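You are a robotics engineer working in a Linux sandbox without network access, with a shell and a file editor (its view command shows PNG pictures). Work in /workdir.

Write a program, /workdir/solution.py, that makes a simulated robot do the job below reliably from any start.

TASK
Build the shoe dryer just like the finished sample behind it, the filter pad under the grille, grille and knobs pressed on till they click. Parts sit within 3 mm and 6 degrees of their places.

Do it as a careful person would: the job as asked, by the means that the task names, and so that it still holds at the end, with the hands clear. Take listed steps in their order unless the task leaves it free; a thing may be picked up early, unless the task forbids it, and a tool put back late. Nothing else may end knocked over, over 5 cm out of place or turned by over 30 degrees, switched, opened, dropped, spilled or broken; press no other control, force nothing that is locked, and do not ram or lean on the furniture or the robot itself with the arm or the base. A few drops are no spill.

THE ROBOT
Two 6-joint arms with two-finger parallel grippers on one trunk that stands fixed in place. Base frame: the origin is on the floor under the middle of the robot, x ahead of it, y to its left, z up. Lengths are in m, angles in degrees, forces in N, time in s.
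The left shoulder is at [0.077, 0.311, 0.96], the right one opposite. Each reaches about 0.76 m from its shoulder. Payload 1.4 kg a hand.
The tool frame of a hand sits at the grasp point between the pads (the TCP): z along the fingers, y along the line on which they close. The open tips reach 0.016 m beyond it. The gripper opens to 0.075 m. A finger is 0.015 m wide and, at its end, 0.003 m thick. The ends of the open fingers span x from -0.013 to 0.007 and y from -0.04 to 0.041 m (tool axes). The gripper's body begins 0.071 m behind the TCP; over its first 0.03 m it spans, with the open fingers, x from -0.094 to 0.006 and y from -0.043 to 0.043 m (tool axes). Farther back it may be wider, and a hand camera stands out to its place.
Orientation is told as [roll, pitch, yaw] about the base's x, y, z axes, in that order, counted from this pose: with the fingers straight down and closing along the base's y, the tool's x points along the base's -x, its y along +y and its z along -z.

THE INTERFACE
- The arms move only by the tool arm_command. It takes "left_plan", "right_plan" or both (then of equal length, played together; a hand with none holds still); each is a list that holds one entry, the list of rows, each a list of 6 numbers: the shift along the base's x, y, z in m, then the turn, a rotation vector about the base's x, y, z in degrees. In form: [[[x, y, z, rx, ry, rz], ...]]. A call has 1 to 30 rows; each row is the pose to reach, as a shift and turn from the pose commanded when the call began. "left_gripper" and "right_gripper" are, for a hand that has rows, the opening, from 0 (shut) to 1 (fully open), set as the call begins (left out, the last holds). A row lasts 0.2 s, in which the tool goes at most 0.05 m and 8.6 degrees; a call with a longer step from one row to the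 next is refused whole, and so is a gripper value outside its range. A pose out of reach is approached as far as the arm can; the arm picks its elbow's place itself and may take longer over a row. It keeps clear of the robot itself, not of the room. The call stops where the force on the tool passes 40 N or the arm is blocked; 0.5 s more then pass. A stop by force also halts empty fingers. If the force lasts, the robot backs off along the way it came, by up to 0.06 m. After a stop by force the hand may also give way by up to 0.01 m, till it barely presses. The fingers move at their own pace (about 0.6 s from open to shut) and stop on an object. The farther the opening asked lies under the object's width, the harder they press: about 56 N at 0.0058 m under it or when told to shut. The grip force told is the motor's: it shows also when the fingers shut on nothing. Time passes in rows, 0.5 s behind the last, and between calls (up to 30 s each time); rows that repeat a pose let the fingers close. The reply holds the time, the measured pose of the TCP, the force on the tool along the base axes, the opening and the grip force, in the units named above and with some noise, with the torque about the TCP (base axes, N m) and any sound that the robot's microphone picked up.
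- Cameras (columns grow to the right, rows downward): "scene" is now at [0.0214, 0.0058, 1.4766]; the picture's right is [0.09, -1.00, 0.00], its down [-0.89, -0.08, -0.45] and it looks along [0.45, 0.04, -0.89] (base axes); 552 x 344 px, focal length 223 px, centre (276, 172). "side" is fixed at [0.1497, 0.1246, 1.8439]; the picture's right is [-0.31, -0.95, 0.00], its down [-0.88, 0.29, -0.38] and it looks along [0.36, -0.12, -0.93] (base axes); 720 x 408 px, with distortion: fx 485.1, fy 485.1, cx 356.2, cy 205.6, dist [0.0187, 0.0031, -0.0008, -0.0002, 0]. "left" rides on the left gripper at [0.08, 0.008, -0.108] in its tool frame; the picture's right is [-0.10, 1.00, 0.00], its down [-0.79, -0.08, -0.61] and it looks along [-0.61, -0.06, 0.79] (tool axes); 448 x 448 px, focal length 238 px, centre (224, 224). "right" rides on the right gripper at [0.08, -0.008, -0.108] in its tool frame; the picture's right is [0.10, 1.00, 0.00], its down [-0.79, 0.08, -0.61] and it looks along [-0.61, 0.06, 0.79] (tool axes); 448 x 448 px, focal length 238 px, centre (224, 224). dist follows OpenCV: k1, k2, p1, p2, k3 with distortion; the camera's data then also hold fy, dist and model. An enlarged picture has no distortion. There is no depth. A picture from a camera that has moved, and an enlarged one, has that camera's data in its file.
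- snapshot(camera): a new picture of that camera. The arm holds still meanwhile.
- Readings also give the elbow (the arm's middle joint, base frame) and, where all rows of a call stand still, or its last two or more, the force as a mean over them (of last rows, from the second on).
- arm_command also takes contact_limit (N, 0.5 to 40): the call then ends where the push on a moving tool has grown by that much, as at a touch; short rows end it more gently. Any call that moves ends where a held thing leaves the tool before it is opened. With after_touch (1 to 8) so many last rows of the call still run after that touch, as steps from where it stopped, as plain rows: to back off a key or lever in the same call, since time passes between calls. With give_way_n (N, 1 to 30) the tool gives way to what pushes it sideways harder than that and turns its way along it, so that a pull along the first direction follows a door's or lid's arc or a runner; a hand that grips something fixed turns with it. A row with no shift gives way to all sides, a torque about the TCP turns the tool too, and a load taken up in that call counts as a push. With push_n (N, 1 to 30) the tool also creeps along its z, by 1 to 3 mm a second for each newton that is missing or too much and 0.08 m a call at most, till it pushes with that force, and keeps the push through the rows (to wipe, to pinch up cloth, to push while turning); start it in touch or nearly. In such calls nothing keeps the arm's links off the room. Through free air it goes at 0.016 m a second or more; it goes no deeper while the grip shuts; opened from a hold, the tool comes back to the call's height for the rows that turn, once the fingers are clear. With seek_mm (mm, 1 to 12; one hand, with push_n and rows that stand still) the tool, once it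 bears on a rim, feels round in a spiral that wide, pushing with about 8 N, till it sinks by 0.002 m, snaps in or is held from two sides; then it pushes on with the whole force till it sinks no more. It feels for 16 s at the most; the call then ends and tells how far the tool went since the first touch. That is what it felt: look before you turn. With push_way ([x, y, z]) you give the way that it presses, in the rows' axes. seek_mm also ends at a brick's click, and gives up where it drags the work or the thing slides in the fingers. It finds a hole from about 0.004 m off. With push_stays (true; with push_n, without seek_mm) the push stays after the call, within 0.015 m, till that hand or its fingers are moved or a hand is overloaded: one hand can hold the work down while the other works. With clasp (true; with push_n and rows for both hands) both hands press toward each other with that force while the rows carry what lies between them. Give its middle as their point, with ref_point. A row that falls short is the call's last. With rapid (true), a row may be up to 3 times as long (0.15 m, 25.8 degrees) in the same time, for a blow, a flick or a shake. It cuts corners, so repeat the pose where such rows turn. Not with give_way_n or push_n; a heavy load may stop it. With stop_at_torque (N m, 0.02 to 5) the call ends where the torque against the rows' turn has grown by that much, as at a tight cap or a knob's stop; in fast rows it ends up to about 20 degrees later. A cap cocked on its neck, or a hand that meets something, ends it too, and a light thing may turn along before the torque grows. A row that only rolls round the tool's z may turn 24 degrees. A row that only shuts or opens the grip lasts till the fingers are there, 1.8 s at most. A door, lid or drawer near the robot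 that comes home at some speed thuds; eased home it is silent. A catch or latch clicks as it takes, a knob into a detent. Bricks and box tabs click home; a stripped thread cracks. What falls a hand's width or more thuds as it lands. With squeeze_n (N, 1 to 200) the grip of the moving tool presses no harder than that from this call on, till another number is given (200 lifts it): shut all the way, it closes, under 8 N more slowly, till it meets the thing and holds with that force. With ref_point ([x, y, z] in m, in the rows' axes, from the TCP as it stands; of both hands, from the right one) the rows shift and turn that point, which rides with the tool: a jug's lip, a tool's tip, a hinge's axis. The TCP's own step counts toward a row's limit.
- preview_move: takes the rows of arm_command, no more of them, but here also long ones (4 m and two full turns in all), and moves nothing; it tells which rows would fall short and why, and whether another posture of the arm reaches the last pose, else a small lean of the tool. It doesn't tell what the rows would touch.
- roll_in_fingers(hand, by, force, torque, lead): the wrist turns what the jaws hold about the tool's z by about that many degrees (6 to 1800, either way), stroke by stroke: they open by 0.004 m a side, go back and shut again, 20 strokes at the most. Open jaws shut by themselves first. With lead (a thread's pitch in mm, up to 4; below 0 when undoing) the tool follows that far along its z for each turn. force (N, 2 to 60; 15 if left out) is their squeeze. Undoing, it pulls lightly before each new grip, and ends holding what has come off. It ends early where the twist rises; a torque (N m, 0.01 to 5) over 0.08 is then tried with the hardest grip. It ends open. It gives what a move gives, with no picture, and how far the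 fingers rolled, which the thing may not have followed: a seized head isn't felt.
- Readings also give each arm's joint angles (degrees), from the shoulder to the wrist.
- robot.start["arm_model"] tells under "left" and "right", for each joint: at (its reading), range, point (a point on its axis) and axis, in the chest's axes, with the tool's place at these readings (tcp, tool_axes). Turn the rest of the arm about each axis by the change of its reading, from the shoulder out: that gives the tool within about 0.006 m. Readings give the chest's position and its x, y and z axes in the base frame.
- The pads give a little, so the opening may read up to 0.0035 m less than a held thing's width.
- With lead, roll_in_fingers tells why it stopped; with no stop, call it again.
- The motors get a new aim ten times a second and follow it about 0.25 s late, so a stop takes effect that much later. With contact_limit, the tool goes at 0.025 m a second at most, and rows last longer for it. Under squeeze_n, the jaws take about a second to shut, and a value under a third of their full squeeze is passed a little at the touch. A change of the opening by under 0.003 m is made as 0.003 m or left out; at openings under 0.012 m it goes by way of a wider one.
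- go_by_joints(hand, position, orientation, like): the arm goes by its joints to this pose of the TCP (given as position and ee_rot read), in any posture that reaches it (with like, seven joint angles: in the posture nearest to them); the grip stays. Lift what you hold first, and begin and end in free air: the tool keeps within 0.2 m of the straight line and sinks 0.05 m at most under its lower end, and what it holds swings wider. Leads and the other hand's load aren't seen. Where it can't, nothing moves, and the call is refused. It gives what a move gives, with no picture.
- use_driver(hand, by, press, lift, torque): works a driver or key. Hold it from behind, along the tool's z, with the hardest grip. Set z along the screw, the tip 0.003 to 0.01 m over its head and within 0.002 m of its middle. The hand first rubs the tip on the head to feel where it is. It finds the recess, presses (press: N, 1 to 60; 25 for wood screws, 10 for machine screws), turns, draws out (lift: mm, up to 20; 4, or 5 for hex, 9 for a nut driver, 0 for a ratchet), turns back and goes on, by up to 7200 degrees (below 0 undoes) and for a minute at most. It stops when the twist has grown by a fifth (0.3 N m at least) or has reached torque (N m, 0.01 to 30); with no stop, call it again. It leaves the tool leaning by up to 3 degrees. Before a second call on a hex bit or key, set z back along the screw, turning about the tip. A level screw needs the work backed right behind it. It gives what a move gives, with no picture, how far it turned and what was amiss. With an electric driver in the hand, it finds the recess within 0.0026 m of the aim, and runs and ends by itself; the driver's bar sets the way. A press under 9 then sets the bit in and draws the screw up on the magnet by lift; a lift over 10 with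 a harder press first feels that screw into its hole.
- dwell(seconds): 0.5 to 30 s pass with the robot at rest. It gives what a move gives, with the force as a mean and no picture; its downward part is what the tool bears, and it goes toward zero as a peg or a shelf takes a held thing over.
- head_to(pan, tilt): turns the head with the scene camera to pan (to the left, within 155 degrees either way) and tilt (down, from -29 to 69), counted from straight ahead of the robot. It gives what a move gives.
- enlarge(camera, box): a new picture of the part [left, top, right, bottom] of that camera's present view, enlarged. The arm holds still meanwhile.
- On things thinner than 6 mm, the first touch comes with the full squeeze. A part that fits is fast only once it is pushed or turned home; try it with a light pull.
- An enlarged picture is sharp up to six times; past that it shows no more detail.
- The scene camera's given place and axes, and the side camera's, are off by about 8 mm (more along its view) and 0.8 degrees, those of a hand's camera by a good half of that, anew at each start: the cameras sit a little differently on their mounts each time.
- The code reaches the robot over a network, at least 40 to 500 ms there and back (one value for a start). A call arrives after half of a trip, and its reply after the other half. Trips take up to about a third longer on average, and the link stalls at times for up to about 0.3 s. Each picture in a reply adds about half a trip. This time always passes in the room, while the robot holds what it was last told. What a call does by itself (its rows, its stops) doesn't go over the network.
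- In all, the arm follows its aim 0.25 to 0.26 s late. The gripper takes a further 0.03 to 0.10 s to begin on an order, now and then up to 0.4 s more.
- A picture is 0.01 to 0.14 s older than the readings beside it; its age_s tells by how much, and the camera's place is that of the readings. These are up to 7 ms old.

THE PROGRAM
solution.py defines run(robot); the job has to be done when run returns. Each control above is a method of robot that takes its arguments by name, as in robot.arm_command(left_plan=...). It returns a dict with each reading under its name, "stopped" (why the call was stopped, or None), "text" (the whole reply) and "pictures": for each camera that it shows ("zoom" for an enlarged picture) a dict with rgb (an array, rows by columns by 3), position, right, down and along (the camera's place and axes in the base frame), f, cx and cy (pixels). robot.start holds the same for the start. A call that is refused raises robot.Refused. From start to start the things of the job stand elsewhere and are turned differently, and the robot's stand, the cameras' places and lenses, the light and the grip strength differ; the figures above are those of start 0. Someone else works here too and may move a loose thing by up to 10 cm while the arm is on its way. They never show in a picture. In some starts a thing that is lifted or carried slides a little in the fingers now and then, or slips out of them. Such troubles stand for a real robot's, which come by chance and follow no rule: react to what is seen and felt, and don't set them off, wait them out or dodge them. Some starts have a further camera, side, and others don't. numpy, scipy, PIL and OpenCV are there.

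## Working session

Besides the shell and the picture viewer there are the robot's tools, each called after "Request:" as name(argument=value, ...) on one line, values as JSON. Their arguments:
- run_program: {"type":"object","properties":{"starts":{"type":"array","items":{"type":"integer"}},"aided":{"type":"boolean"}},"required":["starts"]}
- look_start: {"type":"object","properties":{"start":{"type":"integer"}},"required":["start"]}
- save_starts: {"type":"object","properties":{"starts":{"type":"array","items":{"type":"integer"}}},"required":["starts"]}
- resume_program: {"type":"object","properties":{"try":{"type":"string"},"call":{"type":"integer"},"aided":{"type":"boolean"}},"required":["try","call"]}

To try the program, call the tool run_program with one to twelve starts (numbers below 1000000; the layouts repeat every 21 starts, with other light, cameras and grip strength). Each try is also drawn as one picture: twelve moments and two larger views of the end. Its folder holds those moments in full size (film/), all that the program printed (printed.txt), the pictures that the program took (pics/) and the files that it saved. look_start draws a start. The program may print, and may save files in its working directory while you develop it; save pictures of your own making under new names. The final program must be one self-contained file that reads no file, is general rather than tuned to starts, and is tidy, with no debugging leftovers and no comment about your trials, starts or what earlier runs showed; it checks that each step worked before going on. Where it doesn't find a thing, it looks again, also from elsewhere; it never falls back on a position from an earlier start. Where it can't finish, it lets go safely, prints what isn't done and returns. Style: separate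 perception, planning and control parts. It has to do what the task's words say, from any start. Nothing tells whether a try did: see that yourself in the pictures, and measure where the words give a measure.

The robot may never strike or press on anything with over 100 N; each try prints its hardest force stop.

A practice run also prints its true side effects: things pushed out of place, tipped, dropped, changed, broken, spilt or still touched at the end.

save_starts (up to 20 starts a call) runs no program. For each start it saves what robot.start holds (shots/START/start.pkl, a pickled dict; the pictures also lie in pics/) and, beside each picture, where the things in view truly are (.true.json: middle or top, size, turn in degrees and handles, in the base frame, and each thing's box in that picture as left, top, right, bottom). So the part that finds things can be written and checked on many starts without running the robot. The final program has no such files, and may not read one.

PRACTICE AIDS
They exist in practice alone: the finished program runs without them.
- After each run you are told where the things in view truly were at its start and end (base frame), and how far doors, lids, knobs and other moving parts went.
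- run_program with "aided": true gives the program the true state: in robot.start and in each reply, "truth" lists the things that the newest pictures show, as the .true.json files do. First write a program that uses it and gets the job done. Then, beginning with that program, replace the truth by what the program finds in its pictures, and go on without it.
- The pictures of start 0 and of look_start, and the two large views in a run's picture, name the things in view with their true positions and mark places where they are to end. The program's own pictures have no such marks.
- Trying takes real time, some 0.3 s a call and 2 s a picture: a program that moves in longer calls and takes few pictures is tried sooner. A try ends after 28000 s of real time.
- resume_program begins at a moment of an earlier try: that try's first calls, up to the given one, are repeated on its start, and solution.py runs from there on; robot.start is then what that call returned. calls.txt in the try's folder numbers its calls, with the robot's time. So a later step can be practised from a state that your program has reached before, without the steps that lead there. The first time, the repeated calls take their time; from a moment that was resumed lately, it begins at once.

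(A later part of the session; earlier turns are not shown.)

View /workdir/v/a.png

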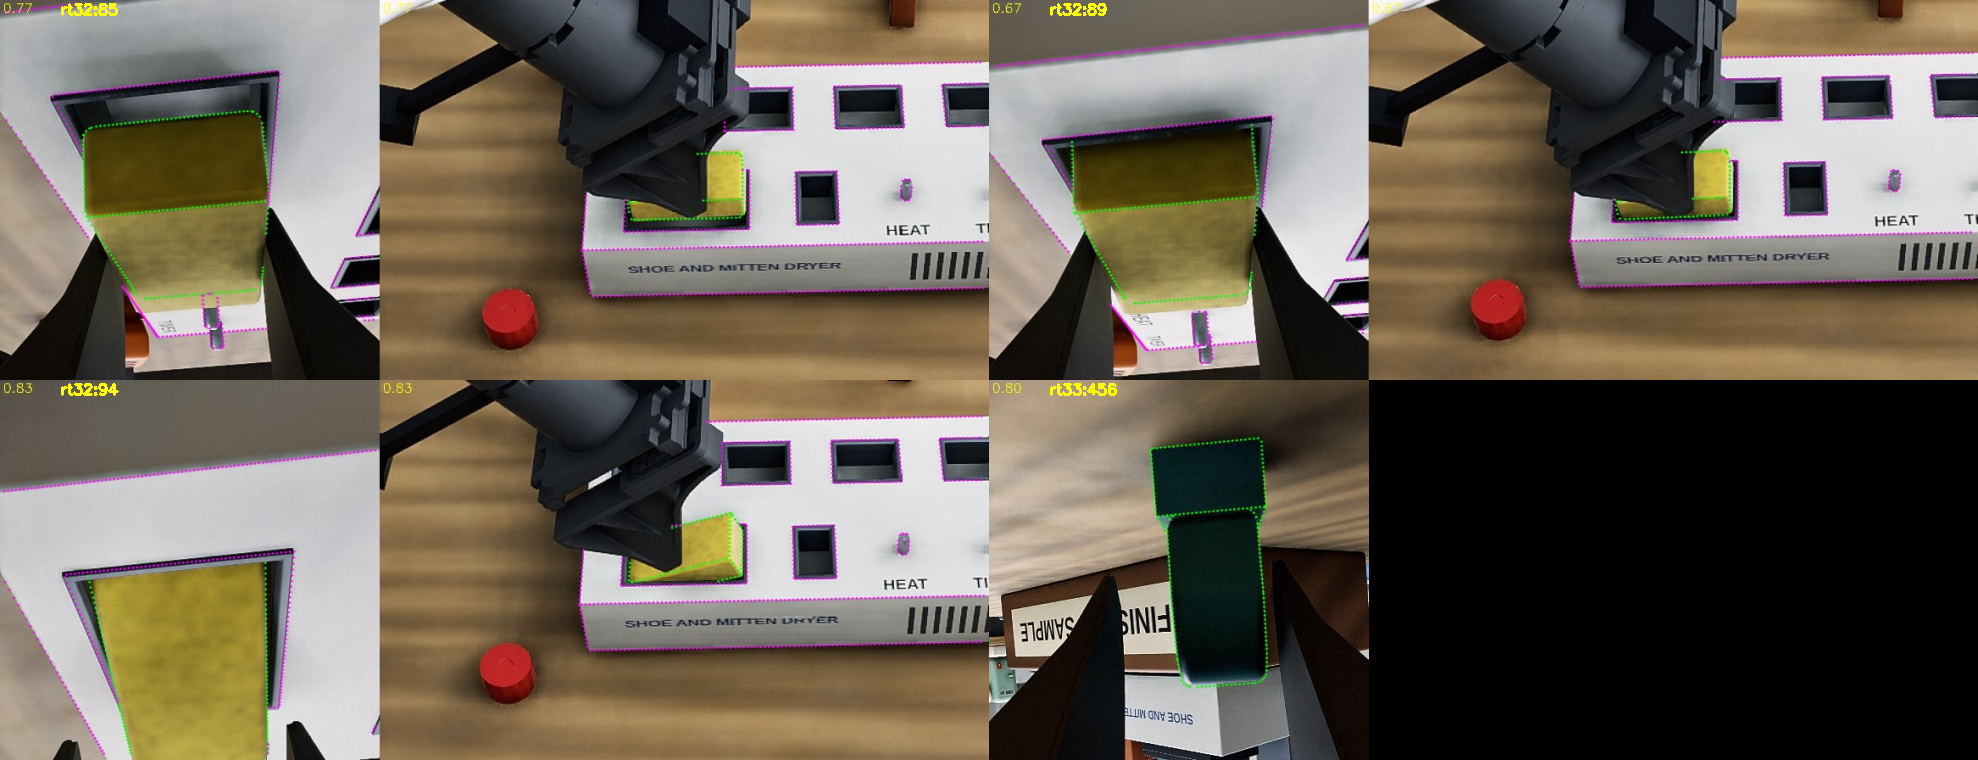

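```bash
cd /workdir && wc -l src/*.py dev/debug.py solution.py && cat src/h_control.py
```

```text
   144 src/a_geometry.py
   260 src/b_models.py
   207 src/b_robot.py
    94 src/b_scene.py
   220 src/c_edges.py
   359 src/d_finding.py
   308 src/e_eyes.py
   376 src/g_planning.py
   490 src/h_control.py
   153 dev/debug.py
  2611 solution.py
  5222 total
# ======================================================================================================
# Control
# ======================================================================================================


class Setback(Exception):
    """A step didn't work out. The builder looks at the table anew and goes on from there."""


class Arm:
    """Moves one arm to true poses."""

    def __init__(self, link, hand, model):
        self.link, self.hand, self.model = link, hand, model
        self.clicked = False
        self.start_over()

    def start_over(self):
        self.command, self.q = self.link.tool(self.hand), self.link.joints(self.hand)
        self.lags = []   # by how much the joints have stayed behind their commands hereabouts

    @property
    def aim(self):
        return self.model.tool(self.q)

    @property
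    def tool(self):
        return self.model.tool(self.link.joints(self.hand))

    @property
    def opening(self):
        return self.link.opening(self.hand)

    @property
    def push(self):
        return self.link.reply[self.hand + "_ft_force"][2]

    def efforts(self, qs, pace, degrees):
        """How many rows each step between joint angles takes, at a pace and a turn per row."""
        tools = chain(self.model.side, qs)[-1]
        turns = Rotation.from_matrix(tools[1:, :3, :3] @ tools[:-1, :3, :3].swapaxes(1, 2)).magnitude()
        return np.maximum(norm(np.diff(tools[:, :3, 3], axis=0)) / pace, turns / (degrees * DEG)) + 1e-9

    def send(self, qs, **options):
        self.q, lag = qs[-1], np.mean(self.lags[-4:], axis=0) if self.lags else 0
        qs = np.vstack([solve(self.model.side, self.command), within_reach(np.add(qs, lag))])
        counts = np.ceil(self.efforts(qs, 0.042, 7.5)).astype(int)
        qs = np.vstack([np.linspace(a, b, count + 1)[1:] for a, b, count in zip(qs, qs[1:], counts)])
        for poses in np.split(chain(self.model.side, qs)[-1], range(30, len(qs), 30)):
            rows = [(difference(self.command, T) / spread(1000, 1)).tolist() for T in poses]
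            try:
                reply = self.link.call("arm_command", **{self.hand + "_plan": [rows]}, **options)
            except self.link.robot.Refused as refusal:
                raise Setback(f"a move was refused ({refusal})") from refusal
            self.command = poses[-1]
            self.clicked |= bool(re.search(r"heard:.*(snap|click)", reply["text"]))
            if reply["stopped"]:
                self.start_over()
                raise Setback(f"the {self.hand} arm was stopped ({reply['stopped']})")

    def follow(self, path, pace):
        """Goes through joint angles, easing in and out, by at most `pace` a row."""
        path, rows, self.lags = np.vstack([self.q, path]), [], []
        for start, end in zip(path, path[1:]):
            effort = np.r_[0, np.cumsum(self.efforts(np.linspace(start, end, 40), pace, 6.5))]
            steps = np.r_[0.5, np.ones(int(effort[-1])), 0.5, 0.2]
            marks = np.cumsum(steps) / steps.sum() * effort[-1]
            rows.append(start + np.interp(marks, effort, np.linspace(0, 1, 40))[:, None] * (end - start))
        self.send(np.vstack(rows + [path[-1]] * 2))

    def line(self, start, end, pace):
        step = difference(start, end)
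        count = int(max(norm(step[:3]) / pace, norm(step[3:]) / (3 * DEG))) + 1
        return self.model.joints(np.array([moved(start, step * min(k / count, 1)) for k in range(1, count + 2)]))

    def glide(self, T, pace=0.008):
        """Goes to a true pose in a straight line."""
        self.send(self.line(self.aim, T, pace))

    def come_to(self, T, way, tolerance):
        """Comes to a true pose along the direction `way`, till the readings are within a tolerance in x, y and z.

        Sticking joints don't follow small corrections, so each attempt makes the same run-up, and allows for the mean
        lag of the earlier ones. The very first stops short, as the lag isn't known yet.
        """
        goal = self.model.tool(self.model.joints(T))
        for count in range(6):
            aim = goal if self.lags else shift(*-0.006 * way) @ goal
            start = shift(*-0.018 * way) @ aim
            self.send(np.vstack([self.line(self.aim, start, 0.01), self.line(start, aim, 0.005)]))
            if not is_near(self.link.tool(self.hand), self.command, 0.04, 12):
                raise Setback(f"the {self.hand} arm doesn't follow its command")
            self.lags.append(solve(self.model.side, self.command) - self.link.joints(self.hand))
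            if (abs(difference(self.tool, goal)[:3]) < np.multiply(tolerance, 1 + max(count - 2, 0) / 3)).all():
                return

    def press_till_click(self, sideways):
        """Presses down on what the hand bears on, harder and harder."""
        touching, per_newton = self.q, pressing(self.model.side, self.link.joints(self.hand), sideways)
        for force in range(3, 37, 3):
            if self.clicked or self.push > 33:
                break
            self.send(touching + np.minimum(force + np.arange(-2, 3), force)[:, None] * per_newton)
        self.send(np.linspace(self.q, touching, 6))

    def open(self, width):
        self.send([self.q] * 2, **{self.hand + "_gripper": float(min(width / FULL_OPENING, 1))})

    def shut(self, squeeze):
        self.send([self.q] * 6, squeeze_n=squeeze, **{self.hand + "_gripper": 0.0})


@dataclass
class Load:
    """A part in a hand."""
    arm: Arm
    kind: Kind
    hold: np.ndarray     # its pose in the tool's frame
    width: float
    planned: np.ndarray  # the hold that it was meant to have
    origin: np.ndarray   # the pose from which it was taken

    @property
    def held(self):
        return self.arm.opening > 0.6 * self.width - 0.002

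    def check(self):
        if not self.held:
            raise Setback(f"the {self.kind.name} has left the fingers")


def attempt(step, *arguments):
    """Tells whether a step went through."""
    try:
        step(*arguments)
    except Setback as setback:
        print(f"Setback: {setback}.")
        return False
    return True


class Builder:
    def __init__(self, robot):
        self.link = Link(robot)
        self.eyes = Eyes(self.link)
        self.arms = {hand: Arm(self.link, hand, model) for hand, model in self.eyes.models.items()}
        self.rests = {hand: parked(model) for hand, model in self.eyes.models.items()}
        self.working, self.load = [], None

    @property
    def scene(self):
        return self.eyes.scene

    # ---- getting about

    def obstacles(self, arm):
        other = [thing for hand in SIDES if hand != arm.hand for thing in self.eyes.arm_things(hand)]
        return Obstacles.of(self.scene, more=other)

    def travel(self, arm, q):
        if abs(q - arm.q).max() < 1.5 * DEG:
            return
        load = self.load if self.load and self.load.arm is arm else None
        body = laden(load.kind, load.hold, arm.opening) if load else hand_spheres(arm.opening)
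        path = route(arm.model, arm.q, q, body, self.obstacles(arm)) if self.scene else [arm.q, q]
        if path is None:
            raise Setback("there is no clear way for the arm")
        arm.follow(path[1:], 0.028 if load else 0.038)
        if load:
            load.check()

    def back_off(self, arm):
        if self.load and self.load.arm is arm and self.load.held:
            arm.glide(shift(z=LIFT) @ arm.aim)
        elif abs(self.rests[arm.hand] - arm.q).max() > 1.5 * DEG:
            arm.open(arm.opening + 0.008)
            arm.glide(shift(*-0.045 * approach_of(arm.aim)) @ arm.aim)

    def put_away(self):
        load = self.load
        if load and load.held:
            self.check_hold()
            place = resting_place(self.scene, load.arm.model, load.kind, load.hold, load.width, load.arm.tool)
            self.put_down(load.origin if place is None else place)
        self.load = None
        for hand, arm in self.arms.items():
            self.travel(arm, self.rests[hand])

    def park(self, troubled=False):
        """Gets both hands empty and out of the way, from whatever state they are in."""
        for _ in range(4):
            for arm in self.arms.values() if troubled else ():
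                attempt(self.back_off, arm)
            troubled = not attempt(self.put_away)
            if not troubled:
                return
        raise Setback("the arms can't get clear")

    # ---- getting to know the table

    def prepare(self):
        self.park()
        pan, tilt = self.link.reply["head pan, tilt"]
        for turn in (0, 10, -10, 35, -35, 70, -70):
            if turn:
                self.eyes.aim_head(pan + turn, tilt)
            if self.eyes.discover():
                break
        else:
            raise Setback("the base and its sample aren't in sight")
        for hand, arm in self.arms.items():
            self.rests[hand] = out_of_sight(arm.model, self.scene.work_points, self.eyes.head_pose)
        self.park()
        self.eyes.survey()
        self.park(not attempt(self.look_past_arms))
        for arm in self.arms.values():
            self.park(not attempt(self.calibrate, arm))
            if len(arm.model.sightings) >= 3:
                self.working.append(arm)
        self.park(not attempt(self.look_by_hand))
        self.scene.spots = table_spots(self.scene)

    def calibrate(self, arm):
        views = []
        for q in viewpoints(arm.model, self.scene.base[:3, 3], self.obstacles(arm), 11):
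            if len(arm.model.sightings) < 7:
                self.travel(arm, q)
                views.append(self.eyes.calibrate(arm.hand))
        if arm.model.sightings:
            self.eyes.find_fingertips(arm.hand, views)

    def look_past_arms(self):
        """Looks for missing parts where the parked arms hide the table."""
        points, eye = self.scene.work_points, self.eyes.head_pose
        for hand, arm in self.arms.items():
            behind = points[hidden_by_arm(arm.model, arm.q, points, eye)]
            if self.scene.missing() and len(behind):
                self.travel(arm, out_of_sight(arm.model, behind, eye, swings=(95, 40, 0, -30)))
                self.eyes.survey()
                self.travel(arm, self.rests[hand])

    def look_by_hand(self):
        """Looks for missing parts with the hands' cameras."""
        for x, y in itertools.product((0, -0.2, 0.2, -0.4, 0.4), (0.12, -0.1)):
            target = apply(self.scene.base, np.array([[x, y, -0.04]]))[0]
            for arm in sorted(self.working, key=lambda arm: norm(shoulder_of(arm.model.side)[:3, 3] - target))[:1]:
                for q in viewpoints(arm.model, target, self.obstacles(arm), 2):
                    if self.scene.missing():
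                        self.travel(arm, q)
                        self.eyes.search_by_hand(arm.hand)
                self.travel(arm, self.rests[arm.hand])

    def inspect(self, part):
        """Looks at a doubtful part with the head and with a hand."""
        eyes, point = self.eyes, middle_of(part.kind.shape, part.T)
        above = eyes.surroundings(eyes.head, point, part.kind)
        options = lookouts(self.scene.things([part]), [arm.model for arm in self.working], point, above.T[:3, 3],
                           [self.obstacles(arm) for arm in self.working])
        if options:
            number, q = options[(part.unseen + len(self.scene.phantoms)) % min(len(options), 3)]
            self.travel(self.working[number], q)
            eyes.examine(self.working[number].hand, part, above)

    # ---- handling one part

    def confirm(self, arm, part, reach):
        """Updates a part's pose from the hand's camera. Tells whether it was seen."""
        T = self.eyes.part_on_table(arm.hand, part, reach)
        if T is not None:
            before, part.T = part.T, T
            if not is_near(T, before, 0.012, 20):
                raise Setback(f"the {part.kind.name} stands otherwise than planned")
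        return T is not None

    def reach_for(self, arm, move):
        """Brings the open fingers round a part."""
        part, opening = move.part, opening_for(move.width, PICK_GAP)
        arm.open(opening)
        self.travel(arm, arm.model.joints(backed_off(part.kind, part.T, part.T @ move.grasp)))
        if not self.confirm(arm, part, 0.015):
            part.unseen, part.doubtful = part.unseen + 1, True
            if part.unseen < 3:
                raise Setback(f"the {part.kind.name} isn't where it was")

        # With little room beside the fingers, they are lined up just over the part first.
        gap = (opening - move.width) / 2
        tight = gap < 0.005
        over, way = (shift(z=0.013), -np.array(UP)) if tight else (np.eye(4), approach_of(part.T @ move.grasp))
        for count in range(5):
            arm.come_to(over @ part.T @ move.grasp, way, [min(gap / 4, 0.0015)] * 2 + [0.0018])
            self.confirm(arm, part, 0.004)
            error = difference(arm.tool, over @ part.T @ move.grasp)
            if (abs(error[:3] @ arm.tool[:3, :3]) < np.array([0.003, gap / 2.5, 0.003]) * (1 + count / 5)).all():
                break
        else:
            raise Setback(f"the fingers don't get round the {part.kind.name}")
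        if tight:
            arm.glide(inv(over) @ arm.aim, 0.004)

    def pick(self, arm, move):
        part, kind, scene = move.part, move.part.kind, self.scene
        self.reach_for(arm, move)
        hold = squared(inv(arm.tool) @ part.T, move.grasp, move.skewed)
        arm.shut(kind.squeeze)
        if not (0.4 if move.skewed else 0.7) * move.width - 0.002 < arm.opening < move.width + 0.004:
            part.doubtful = True
            arm.open(opening_for(move.width, PICK_GAP))
            raise Setback(f"the {kind.name} isn't in the fingers as planned")
        scene.remove(part)
        self.load = Load(arm, kind, hold, arm.opening, inv(move.grasp), part.T)
        arm.glide(shift(z=LIFT + scene.sunk(part)) @ arm.aim)
        self.check_hold(range(-45, 46, 9) if move.skewed else (0,))

    def check_hold(self, turns=(0,)):
        load = self.load
        load.check()
        hold = self.eyes.hold_of(load.arm.hand, load.kind, load.hold, turns)
        if hold is not None:
            load.hold = hold

    def has_room(self, place, seating=False):
        """Tells whether the load can be brought to a place, even if it has shifted in the fingers."""
        load = self.load
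        costs = placing_costs(self.scene, load.arm.model, load.kind, load.hold, load.width, place[None], seating)
        return is_near(inv(load.hold), inv(load.planned), 0.005, 6) or np.isfinite(costs[0])

    def need_room(self, place, seating=False):
        if not self.has_room(place, seating):
            raise Setback(f"the {self.load.kind.name} has shifted too far in the fingers")

    def put_down(self, place):
        """Stands the load about as at `place`."""
        load, arm, kind = self.load, self.load.arm, self.load.kind
        level = kind.shape.lowest(place)
        self.travel(arm, arm.model.joints(shift(z=LIFT) @ place @ inv(load.hold)))
        self.check_hold()
        as_held = arm.tool @ load.hold
        T = levelled(kind, as_held, level)
        if not (is_near(T, as_held, np.inf, 30) and self.has_room(T)):
            T = shift(z=level - kind.shape.lowest(as_held)) @ as_held
        arm.come_to(shift(z=0.003) @ T @ inv(load.hold), -np.array(UP), [0.004, 0.004, 0.009])
        arm.glide(shift(z=T[2, 3] - (arm.tool @ load.hold)[2, 3] - 0.006) @ arm.aim, 0.004)
        part = self.release(levelled(kind, arm.tool @ load.hold, self.scene.level), PICK_GAP)
        part.doubtful = not (kind.is_upright(load.origin) and kind.is_upright(as_held))

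    def release(self, T, gap):
        load, arm = self.load, self.load.arm
        part = Part(load.kind, T)
        self.scene.parts.append(part)
        self.load = None
        arm.open(opening_for(load.width + 0.001, gap))
        arm.glide(backed_off(load.kind, T, arm.aim))
        return part

    def sight(self, seat, learn=False):
        """The load's pose and the pose that it is to have in the seat."""
        load = self.load
        load.check()
        seen = self.eyes.at_seat(load.arm.hand, seat, hold=load.hold, learn=learn)
        if seen is None:
            raise Setback(f"the {load.kind.name} can't be made out in the fingers")
        T, goal, load.hold = seen
        self.need_room(goal, seating=True)
        return T, goal

    def line_up(self, seat, offset, learn):
        """Brings the load just over its seat's rim, till the cameras find it in line. Returns its height."""
        arm, kind = self.load.arm, self.load.kind
        over = shift(*offset, kind.entry + 0.004)
        (T, goal), aims = self.sight(seat, learn), []
        for count in range(8):
            error = difference(T, over @ goal)
            error[5] *= kind.turns <= 2
            aim = moved(T, error) @ inv(T) @ arm.tool

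            # The joints' play scatters where the load comes to rest, so aims that nearly agree are averaged.
            aims = [other for other in aims[-2:] if count > 1 and is_near(other, aim, 0.003, 1.5)] + [aim]
            aim = moved(aim, np.mean([difference(aim, other) for other in aims], axis=0))
            if arm.model.slack(arm.model.joints(aim)) < -4 * DEG:
                break
            arm.come_to(aim, -np.array(UP), [0.0005, 0.0005, 0.002])
            T, goal = self.sight(seat)
            off = difference(over @ goal, T)
            in_line = norm(off[:2]) < (0.8 + 0.25 * count) * MM and abs(off[2]) < 0.003
            if in_line and is_near(T, goal, np.inf, 1.5 + 0.3 * count, kind.turns > 2):
                return T[2, 3] - goal[2, 3]
        raise Setback(f"the {kind.name} can't be lined up with its seat")

    def lower(self, height, count):
        """Lowers the load into its seat. Tells whether it went home."""
        arm, kind = self.load.arm, self.load.kind
        top, start, way = arm.aim, arm.tool[2, 3], height - kind.drop
        arm.clicked = False
        if kind.drop:
            arm.glide(shift(z=-way - 0.002) @ top, 0.004)
            return start - arm.tool[2, 3] > way - 0.004
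        on_rim = max(kind.entry - (0.003 if kind.clicks else 0.007), 0.005)
        for beyond in np.arange(0.008, 0.03 if kind.clicks else 0.06, 0.012):
            stopped = not attempt(arm.glide, shift(z=-way - beyond) @ top, 0.004)
            left = way - (start - arm.tool[2, 3])
            near = left < (on_rim if kind.clicks else 0.0015)
            if near or stopped or (left > on_rim and beyond > 0.015) or arm.push > 16:
                break
        if kind.clicks and near and not stopped:
            attempt(arm.press_till_click, 0.65 + 0.15 * count)
        arm.glide(shift(z=arm.tool[2, 3] - start - 0.005) @ top, 0.015)
        return arm.clicked if kind.clicks else left < 0.0035

    def is_in(self, seat):
        """Looks whether the whole foot of a load that is to fall the rest of its way has entered its seat."""
        load = self.load
        seen = self.eyes.at_seat(load.arm.hand, seat, hold=load.hold)
        return seen is None or np.sort(apply(seen[0], load.kind.shape.corners)[:, 2])[3] < self.scene.base[2, 3] - MM

    def insert(self, seat, place):
        load, arm, kind = self.load, self.load.arm, self.load.kind
        self.need_room(place, seating=True)
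        self.travel(arm, arm.model.joints(shift(z=kind.entry + LIFT - kind.drop) @ place @ inv(load.hold)))

        # A slanting hand pushes forward as it bears on a rim, and the likeliest error is one of depth in its view.
        behind, (x, y) = -1.2 * MM * arm.aim[:2, 2], unit(arm.model.camera(arm.q)[:2, 2]) * 1.4 * MM
        for count, offset in enumerate([(0, 0), (-x, -y), (x, y), (-x, -y), (-y, x), (y, -x)]):
            height = self.line_up(seat, behind + offset, learn=count == 0)
            hover = arm.aim
            if self.lower(height, count) and (not kind.drop or self.is_in(seat)):
                break
            arm.glide(shift(z=0.015) @ hover)
        else:
            raise Setback(f"the {kind.name} doesn't go home")
        part = self.release(self.scene.home(seat, arm.tool @ load.hold), RELEASE_GAP)
        seen = self.eyes.at_seat(arm.hand, seat, part=part)
        if seen is None and not kind.clicks:
            self.scene.remove(part)
            raise Setback(f"the {kind.name} isn't seen in its seat")
        if not (kind.clicks or is_seated(kind, *seen[:2])):
            part.T, part.doubtful = seen[0], True
            raise Setback(f"the {kind.name} doesn't sit right")
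        seat.part = part

    def carry_out(self, move):
        self.pick(self.working[move.arm], move)
        if move.seat:
            self.insert(move.seat, move.place)
        else:
            place = levelled(move.part.kind, move.place @ move.grasp @ self.load.hold, self.scene.level)
            self.need_room(place)
            self.put_down(place)

    # ---- the whole job

    def build(self):
        self.prepare()
        scene, idle = self.scene, 0
        for _ in range(MOST_MOVES):
            if not scene.open_seats or not self.working or idle == 4:
                return
            for part in [part for part in scene.loose if part.doubtful]:
                self.park(not attempt(self.inspect, part))
            move, missing = next_move(scene, [arm.model for arm in self.working]), len(scene.missing())
            idle = 0 if move else idle + 1
            if idle == 3:
                scene.phantoms.clear()
            if move and not attempt(self.carry_out, move):
                scene.failures.append((move.part.kind, move.part.T @ move.grasp, move.place @ move.grasp))
                self.park(troubled=True)
            self.park()
            self.eyes.survey()
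            if len(scene.missing()) > (missing if move else 0):
                self.park(not (attempt(self.look_past_arms) and attempt(self.look_by_hand)))

    def finish(self, troubled):
        """Lets go of what is still held, takes the hands away and tells what isn't done."""
        if not attempt(self.park, troubled) and self.load:
            attempt(self.load.arm.open, self.load.width + 2 * PICK_GAP)
        if not self.scene:
            print("Not done: nothing is assembled.")
        elif self.scene.open_seats:
            print("Not done: " + ", ".join(seat.kind.name for seat in self.scene.open_seats) + ".")
        else:
            print("The shoe dryer is built.")


def run(robot):
    builder, built = Builder(robot), False
    try:
        built = attempt(builder.build)
    except (robot.Refused, ValueError) as problem:
        print(f"Stopping: {problem}.")
    finally:
        builder.finish(troubled=not built)
```

```bash
cd /workdir && cat src/a_geometry.py src/b_robot.py src/b_scene.py
```

```text
"""Builds the shoe dryer like the finished sample that stands behind it.

The file has five parts: geometry, models, perception, planning and control.
Poses are 4x4 matrices and lengths are in metres, except for the shape tables, which are in millimetres.
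"""
import itertools
import re
from collections import Counter
from dataclasses import dataclass, field
from functools import cached_property

import cv2
import numpy as np
from scipy.optimize import least_squares, linear_sum_assignment
from scipy.sparse.csgraph import dijkstra
from scipy.spatial import ConvexHull
from scipy.spatial.transform import Rotation

# ======================================================================================================
# Geometry
# ======================================================================================================

MM = 1e-3
DEG = np.pi / 180


def rot(axis, angle):
    """Pose that turns about axis 0, 1 or 2. An array of angles gives an array of poses."""
    angle = np.asarray(angle, float)
    out = np.zeros(angle.shape + (4, 4))
    i, j = (axis + 1) % 3, (axis + 2) % 3
    out[..., axis, axis] = out[..., 3, 3] = 1
    out[..., i, i] = out[..., j, j] = np.cos(angle)
    out[..., j, i] = np.sin(angle)
    out[..., i, j] = -out[..., j, i]
    return out


def pose(turn=np.eye(3), place=(0, 0, 0)):
    out = np.eye(4)
    out[:3, :3], out[:3, 3] = turn, place
    return out


def shift(x=0.0, y=0.0, z=0.0):
    return pose(place=(x, y, z))


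def inv(T):
    return np.linalg.inv(T)


def apply(T, points):
    """Points carried by a pose, or by each of an array of poses."""
    return points @ np.swapaxes(T[..., :3, :3], -1, -2) + T[..., None, :3, 3]


def twist(x):
    """Pose from a shift and a rotation vector."""
    return pose(Rotation.from_rotvec(x[3:]).as_matrix(), x[:3])


def untwist(T):
    return np.r_[T[:3, 3], Rotation.from_matrix(T[:3, :3]).as_rotvec()]


def adjoint(T):
    """Matrix that carries a small twist from the frame T to the outer frame."""
    turn = T[:3, :3]
    return np.block([[turn, np.cross(T[:3, 3], turn.T).T], [np.zeros((3, 3)), turn]])


def difference(A, B):
    """Shift and rotation vector, along the outer frame's axes, that lead from pose A to pose B."""
    return np.r_[B[:3, 3] - A[:3, 3], Rotation.from_matrix(B[:3, :3] @ A[:3, :3].T).as_rotvec()]


def moved(T, step):
    """The inverse of difference: T shifted and turned about its own origin, along the outer frame's axes."""
    return pose(Rotation.from_rotvec(step[3:]).as_matrix() @ T[:3, :3], T[:3, 3] + step[:3])


def norm(v):
    return np.linalg.norm(v, axis=-1)


def unit(v):
    return v / (norm(v)[..., None] + 1e-12)


def turn_between(a, b):
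    """Rotation vector of the shortest turn that takes direction a to direction b."""
    axis = np.cross(a, b) + [1e-12, 0, 0]
    return unit(axis / norm(axis)) * np.arctan2(norm(axis), np.dot(a, b))


def is_near(T, goal, length, degrees, round_part=False):
    step = difference(T, goal)
    return norm(step[:3]) < length and norm(step[3:6 - round_part]) < degrees * DEG


def most_like(T, poses):
    return max(poses, key=lambda other: np.trace(other[:3, :3].T @ T[:3, :3]))


def spread(mm, degrees):
    """Six standard deviations of a pose, from one or three values each for the shift and the turn."""
    return np.r_[np.broadcast_to(mm, 3) * MM, np.broadcast_to(degrees, 3) * DEG]


def directions(count):
    """Unit vectors that are spread evenly over the sphere."""
    z, around = np.linspace(1, -1, count), np.arange(count) * np.pi * (3 - np.sqrt(5))
    return np.c_[np.sqrt(1 - z ** 2) * np.cos(around), np.sqrt(1 - z ** 2) * np.sin(around), z]


def rect(w, d, z, x=0.0, y=0.0):
    return np.array([[x + i * w / 2, y + j * d / 2, z] for i, j in ((-1, -1), (1, -1), (1, 1), (-1, 1))])


def cuboid(w, d, z0, z1, x=0.0, y=0.0):
    return np.vstack([rect(w, d, z0, x, y), rect(w, d, z1, x, y)])


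def circle(r, z, x=0.0, y=0.0, sides=12):
    a = np.arange(sides) * 2 * np.pi / sides
    return np.c_[x + r * np.cos(a), y + r * np.sin(a), np.full(sides, z)]


def cylinder(r, z0, z1, x=0.0, y=0.0, sides=32):
    return np.vstack([circle(r, z, x, y, sides) for z in (z0, z1)])


def prism(profile, width, axis):
    """A plane profile drawn out to both sides along axis 0 or 1."""
    return np.vstack([np.insert(np.array(profile, float), axis, side * width / 2, axis=1) for side in (-1, 1)])


def rounded(corners, radius):
    """Points whose hull is that of the corners, grown by the radius."""
    ball = [v for v in itertools.product((-1, -0.45, 0, 0.45, 1), repeat=3) if max(map(abs, v)) == 1]
    return (corners[:, None] + radius * unit(np.array(ball, float))).reshape(-1, 3)


SIDES = {"left": 1, "right": -1}
UPPER_ARM, FOREARM, WRIST, HAND = 0.264, (0.245, 0, 0.06), 0.074, (0.044, 0, 0.1663)
TOOL_DOWN = rot(1, np.pi)
STIFFNESS = np.array([75, 75, 75, 14, 10, 10])   # of the joints, in N m per radian
COMMAND_LIMITS = np.array([[-147, -87, -62.5, -88, -88, -118], [147, 117, 84, 88, 88, 118]]) * DEG
STRAIGHT = -np.arctan2(FOREARM[0], FOREARM[2])   # the elbow's angle in a stretched arm


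def shoulder_of(side):
    return shift(0.06, 0.3 * side, 0.96)


def chain(side, q):
    """Frames of the shoulder, upper arm, forearm, wrist and tool for joint angles along q's last axis."""
    q = np.moveaxis(q, -1, 0)
    shoulder = shoulder_of(side) @ rot(2, q[0]) @ shift(x=0.02)
    upper = shoulder @ rot(1, q[1])
    fore = upper @ shift(z=UPPER_ARM) @ rot(1, q[2])
    wrist = fore @ shift(*FOREARM) @ rot(1, q[3])
    return shoulder, upper, fore, wrist, wrist @ shift(x=WRIST) @ rot(2, q[4]) @ rot(0, q[5]) @ rot(1, np.pi / 2) @ shift(*HAND)


def solve(side, T):
    """Joint angles for tool poses. Out of reach, the arm points toward them, nearly stretched."""
    flange = inv(shoulder_of(side)) @ T @ inv(shift(*HAND)) @ rot(1, -np.pi / 2)
    x, y, z = np.moveaxis(flange[..., :3, 3], -1, 0)
    swing = np.arctan2(y, x)
    M = rot(2, -swing) @ flange
    pitch = (np.arctan2(-M[..., 2, 0], M[..., 0, 0]) + np.pi / 2) % (2 * np.pi) - np.pi / 2
    out, up = np.hypot(x, y) - 0.02 - WRIST * np.cos(pitch), z + WRIST * np.sin(pitch)
    fore = norm(np.array(FOREARM))
    stretch = (out ** 2 + up ** 2 - UPPER_ARM ** 2 - fore ** 2) / (2 * UPPER_ARM * fore)
    bend = np.arccos(np.clip(stretch, -1, np.cos(5 * DEG)))
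    lean = np.arctan2(out, up) - np.arctan2(fore * np.sin(bend), UPPER_ARM + fore * np.cos(bend))
    elbow = bend + STRAIGHT
    yaw, roll = np.arcsin(np.clip(M[..., 1, 0], -1, 1)), np.arctan2(-M[..., 1, 2], M[..., 1, 1])
    return np.stack([swing, lean, elbow, pitch - lean - elbow, yaw, roll], -1)


def within_reach(q):
    """Joint angles that the arm can be sent to. An elbow that is too straight is bent without turning the hand."""
    excess = np.maximum(COMMAND_LIMITS[0, 2] - q[..., 2:3], 0)
    return np.clip(q + excess * [0, -0.49, 1, -0.51, 0, 0], *COMMAND_LIMITS)


def pressing(side, q, sideways):
    """By how much to command the joints beyond q for each newton with which the fingers are to press downward.

    A command that goes straight down also pushes along a slanting hand, which may slide the work over the table.
    That share of the push is held to `sideways`.
    """
    pinches = (chain(side, q + 1e-5 * np.eye(7, 6))[-1] @ shift(z=PINCH))[:, :3, 3]
    J = (pinches[:6] - pinches[6]).T / 1e-5
    force = np.linalg.solve(J / STIFFNESS @ J.T, UP)
    force /= -force[2]
    force[:2] /= max(norm(force[:2]) / sideways, 1)
    return force @ J / STIFFNESS


def finger_shape(side):
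    """A finger in the tool's frame, with its inner face at y = 0."""
    tip, kink, root, foot = (rect(6 - back, thick, z, (6 + back) / 2, side * thick / 2)
                             for back, thick, z in ((-6, 3, 14), (-26, 8.5, -12), (-47, 18, -40), (-94, 28, -62)))
    return Shape(sharp=[np.vstack([tip, kink]), np.vstack([kink, root]), np.vstack([root, foot])])


FINGERS = {side: finger_shape(side) for side in (-1, 1)}
PALM = Shape(sharp=[cuboid(100, 90, -104, -62, -44), cylinder(33, -200, -104, -44, sides=12)])
CAMERA_ARM = Shape(sharp=[cuboid(90, 20, -132, -114, 35), cuboid(30, 44, -136, -110, 92)])
LINKS = [Shape(sharp=[cuboid(110, 110, -75, 40, -10)]),
         Shape(sharp=[cuboid(70, 84, -30, 290)]),
         Shape(sharp=[cuboid(130, 100, -40, 95, 25), cuboid(200, 70, 25, 95, 180)]),
         Shape(sharp=[cuboid(140, 70, -35, 95, 38)])]
TRUNK = Shape(sharp=[cuboid(270, 880, 840, 895, 25), cuboid(90, 90, 895, 1400, -20)])

# For collision checks, the hand as spheres (x, y, z, radius). A finger's y counts from its inner face.
FINGER_SPHERES = MM * np.array([(x, r, z, r) for z, r, xs in (
    (13.5, 1.5, (-5, 5)), (5, 2.5, (-10, 3.5)), (-3, 3.5, (-17, -7, 2)), (-13, 4.5, (-24, -12, 1)),
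    (-25, 6.5, (-30, -16, -2)), (-39, 9, (-40, -22, -4)), (-57, 13, (-84, -58, -32, -8))) for x in xs])
HAND_SPHERES = MM * np.array([(x, y, -84, 24) for x in (-72, -44, -16) for y in (-22, 22)]
                             + [(-44, 0, z, 36) for z in (-120, -150, -180)]
                             + [(x, 0, -122, 15) for x in (10, 35, 60)] + [(89, y, -116, 21) for y in (-8, 8)])
LENS = MM * np.array([80, 0, -108])
FOREARM_SPHERES = MM * np.array([(x, 0, 60, 42) for x in (85, 125, 165, 205, 245)])
WRIST_SPHERES = MM * np.array([(37, 0, 0, 40), (74, 0, 55, 45)])


def hand_spheres(opening):
    """The hand's spheres in the tool's frame, for an opening or an array of them."""
    finger = FINGER_SPHERES + np.multiply.outer(opening, [0, 0.5, 0, 0])[..., None, :]
    body = np.broadcast_to(HAND_SPHERES, finger.shape[:-2] + HAND_SPHERES.shape)
    return np.concatenate([finger, finger * [1, -1, 1, 1], body], -2)


def carried(T, spheres):
    centres = apply(T, spheres[..., :3])
    return np.concatenate([centres, np.broadcast_to(spheres[..., 3:], centres.shape[:-1] + (1,))], -1)


def hand_things(tool, opening):
    return [(FINGERS[side], tool @ shift(y=side * opening / 2)) for side in FINGERS] + [(PALM, tool)]


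def fingertips(opening):
    tips = [solid + [0, side * opening / 2, 0] for side in FINGERS for solid in FINGERS[side].solids[:2]]
    return Shape(smooth=np.array(tips) / MM)


class ArmModel:
    """Where an arm truly is for given readings. Its errors are learnt from its camera's views."""

    # Errors: the six joints' zeros, the sag of three joints per metre of lever, the arm's root, the camera's mount.
    PRIOR = np.r_[np.array([1.5, 2, 2, 3, 3, 3, 1.5, 1.5, 1.5]) * DEG, spread(15, [0.3, 0.3, 1]), spread([4, 4, 7], 0.5)]
    UNEXPLAINED = spread(0.7, 0.2)
    TCP_DOUBT = np.array([0.3, 0.5, 1.5]) * MM

    def __init__(self, side, lens, ahead):
        self.side, self.lens = side, lens
        self.errors, self.covariance = np.zeros(len(self.PRIOR)), np.diag(self.PRIOR ** 2)
        self.sightings, self.tcps = [], []
        self.face(ahead)

    def face(self, ahead):
        """Keeps the arm on the side of the work, since the room behind the robot is unknown."""
        self.ahead = ahead
        self.low = np.array([max(ahead / DEG - 105, -145), -45, -61, -88, -88, -118]) * DEG
        self.high = np.array([min(ahead / DEG + 105, 145), 116, 80, 88, 88, 118]) * DEG

    def slack(self, q):
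        """How far the joints are from their limits."""
        return np.minimum(q - self.low, self.high - q).min(-1)

    def bias(self, q, errors):
        _, upper, fore, wrist, tool = chain(self.side, q)
        hand = (tool @ shift(-0.044, 0, -0.1))[..., :2, 3]
        outward = np.stack([np.cos(q[..., 0]), np.sin(q[..., 0])], -1)
        levers = np.stack([((hand - joint[..., :2, 3]) * outward).sum(-1) for joint in (upper, fore, wrist)], -1)
        return errors[:6] + (levers * errors[6:9]) @ np.eye(6)[1:4]

    def root(self, errors):
        return shoulder_of(self.side) @ twist(errors[9:15]) @ inv(shoulder_of(self.side))

    def frames(self, q, errors=None):
        errors = self.errors if errors is None else errors
        return [self.root(errors) @ frame for frame in chain(self.side, q + self.bias(q, errors))]

    def tool(self, q):
        return self.frames(q)[-1]

    def camera(self, q, errors=None):
        errors = self.errors if errors is None else errors
        return self.frames(q, errors)[-1] @ self.lens @ twist(errors[15:])

    @property
    def mount(self):
        """The camera's pose in the tool's frame."""
        return self.lens @ twist(self.errors[15:])

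    def joints_at(self, camera):
        return self.joints(camera @ inv(self.mount))

    def joints(self, T):
        """The readings at which the tool truly has these poses. Out of reach, they lie beyond the limits."""
        true = solve(self.side, inv(self.root(self.errors)) @ T)
        return true - self.bias(true - self.errors[:6], self.errors)

    def things(self, q, opening):
        frames = self.frames(q)
        return hand_things(frames[-1], opening) + list(zip(LINKS, frames))

    def link_spheres(self, q):
        _, _, fore, wrist, _ = self.frames(q)
        return np.concatenate([carried(fore, FOREARM_SPHERES), carried(wrist, WRIST_SPHERES)], -2)

    def doubt(self, q, T):
        """Covariance, in its own frame, of where a thing at T will appear to the camera."""
        seen = inv(self.camera(q)) @ T
        steps = np.eye(len(self.errors)) * 1e-5
        J = np.array([untwist(inv(T) @ self.camera(q, self.errors + step) @ seen) for step in steps]).T / 1e-5
        return J @ self.covariance @ J.T + np.diag(self.UNEXPLAINED ** 2)

    def learn(self, q, base, seen, information):
        """Takes in that the base, standing at `base`, had the pose `seen` in the camera's frame."""
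        covariance = inv(information + np.eye(6)) + np.diag(self.UNEXPLAINED ** 2)
        self.sightings.append((q, inv(base), seen, np.linalg.cholesky(inv(covariance)).T))
        self.refit()

    def learn_tcp(self, seen):
        """Takes in where the TCP lies in the camera's frame."""
        self.tcps.append(seen)
        self.refit()

    def refit(self):
        qs, into_base, seens, weights = map(np.array, zip(*self.sightings))

        def misfit(scaled):
            errors = scaled * self.PRIOR
            off = into_base @ self.camera(qs, errors) @ seens
            off = np.c_[off[:, :3, 3], Rotation.from_matrix(off[:, :3, :3]).as_rotvec()]
            tcp = np.reshape(self.tcps, (-1, 3)) - inv(self.lens @ twist(errors[15:]))[:3, 3]
            return np.r_[np.einsum("nij,nj->ni", weights, off).ravel(), (tcp / self.TCP_DOUBT).ravel(), scaled]

        result = least_squares(misfit, self.errors / self.PRIOR, loss="soft_l1", f_scale=2.5)
        self.errors = result.x * self.PRIOR
        self.covariance = inv(result.jac.T @ result.jac) * np.outer(self.PRIOR, self.PRIOR)


@dataclass(eq=False)
class Part:
    kind: Kind
    T: np.ndarray
    doubtful: bool = False   # it has to be looked at closely before it is planned with
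    unseen: int = 0          # how often a hand's camera has failed to see it


@dataclass(eq=False)
class Seat:
    kind: Kind
    place: np.ndarray      # in the base's frame
    under: "Seat" = None   # the seat that has to be filled first
    part: Part = None

    @property
    def ready(self):
        return self.part is None and (self.under is None or self.under.part is not None)


def is_seated(kind, T, goal):
    return is_near(T, goal, 0.004, 6, kind.turns > 2) and T[2, 3] - goal[2, 3] < 0.0027


def is_over(base, point, margin=0.0):
    return (abs(apply(inv(base), point[None])[0, :2]) < BASE.high[:2] + margin).all()


TABLE = Shape(sharp=[cuboid(3000, 3000, -BASE_HEIGHT - 100, -BASE_HEIGHT)])
PLINTH = Shape(sharp=[cuboid(282, 156, -BASE_HEIGHT - 70, -BASE_HEIGHT)])
FINISHED = Shape(sharp=[cuboid(250, 124, -BASE_HEIGHT, 20), cuboid(230, 50, 20, 150, y=20)])
WORK_AREA = rect(1.16, 0.48, -BASE_HEIGHT * MM)   # in the base's frame


@dataclass
class Scene:
    """What is known of the table."""
    base: np.ndarray
    sample: list = field(default_factory=list)   # (shape, pose) pairs
    seats: list = field(default_factory=list)
    parts: list = field(default_factory=list)    # all that are not in a hand
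    spots: list = field(default_factory=list)    # places on the table that are known to bear a part
    phantoms: list = field(default_factory=list)   # (shape, pose) of what was taken for a part and wasn't one
    failures: list = field(default_factory=list)   # of each failed move: the kind, and the tool's poses at both ends

    @property
    def level(self):
        return self.base[2, 3] - BASE_HEIGHT * MM

    @property
    def loose(self):
        return [part for part in self.parts if all(seat.part is not part for seat in self.seats)]

    @property
    def open_seats(self):
        return [seat for seat in self.seats if seat.part is None]

    @property
    def work_points(self):
        x, y = np.mgrid[-0.5:0.51:0.025, -0.2:0.21:0.025].reshape(2, -1)
        return apply(self.base, np.c_[x, y, np.full(len(x), -0.04)])

    def failed(self, kind):
        return sum(other is kind for other, *_ in self.failures)

    def home(self, seat, T):
        """The pose of a part in its seat that is turned most like T."""
        return most_like(T, self.base @ seat.place @ seat.kind.twins)

    def sunk(self, part):
        """How far a part reaches into the base."""
        lowest = min(apply(part.T, part.kind.shape.points), key=lambda point: point[2])
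        return max(self.base[2, 3] - lowest[2], 0) * is_over(self.base, lowest)

    def remove(self, part):
        self.parts.remove(part)
        for seat in self.seats:
            if seat.part is part:
                seat.part = None

    def dismiss(self, part):
        """Takes note that there is no such part."""
        self.remove(part)
        self.phantoms.append((part.kind.shape, part.T))

    def missing(self):
        """The kinds of the parts that are needed and whose whereabouts aren't known."""
        return list((Counter(seat.kind for seat in self.seats) - Counter(part.kind for part in self.parts)).elements())

    def things(self, without=()):
        parts = [(part.kind.shape, part.T) for part in self.parts if part not in without]
        return [(BASE, self.base), *parts, *self.sample]
```

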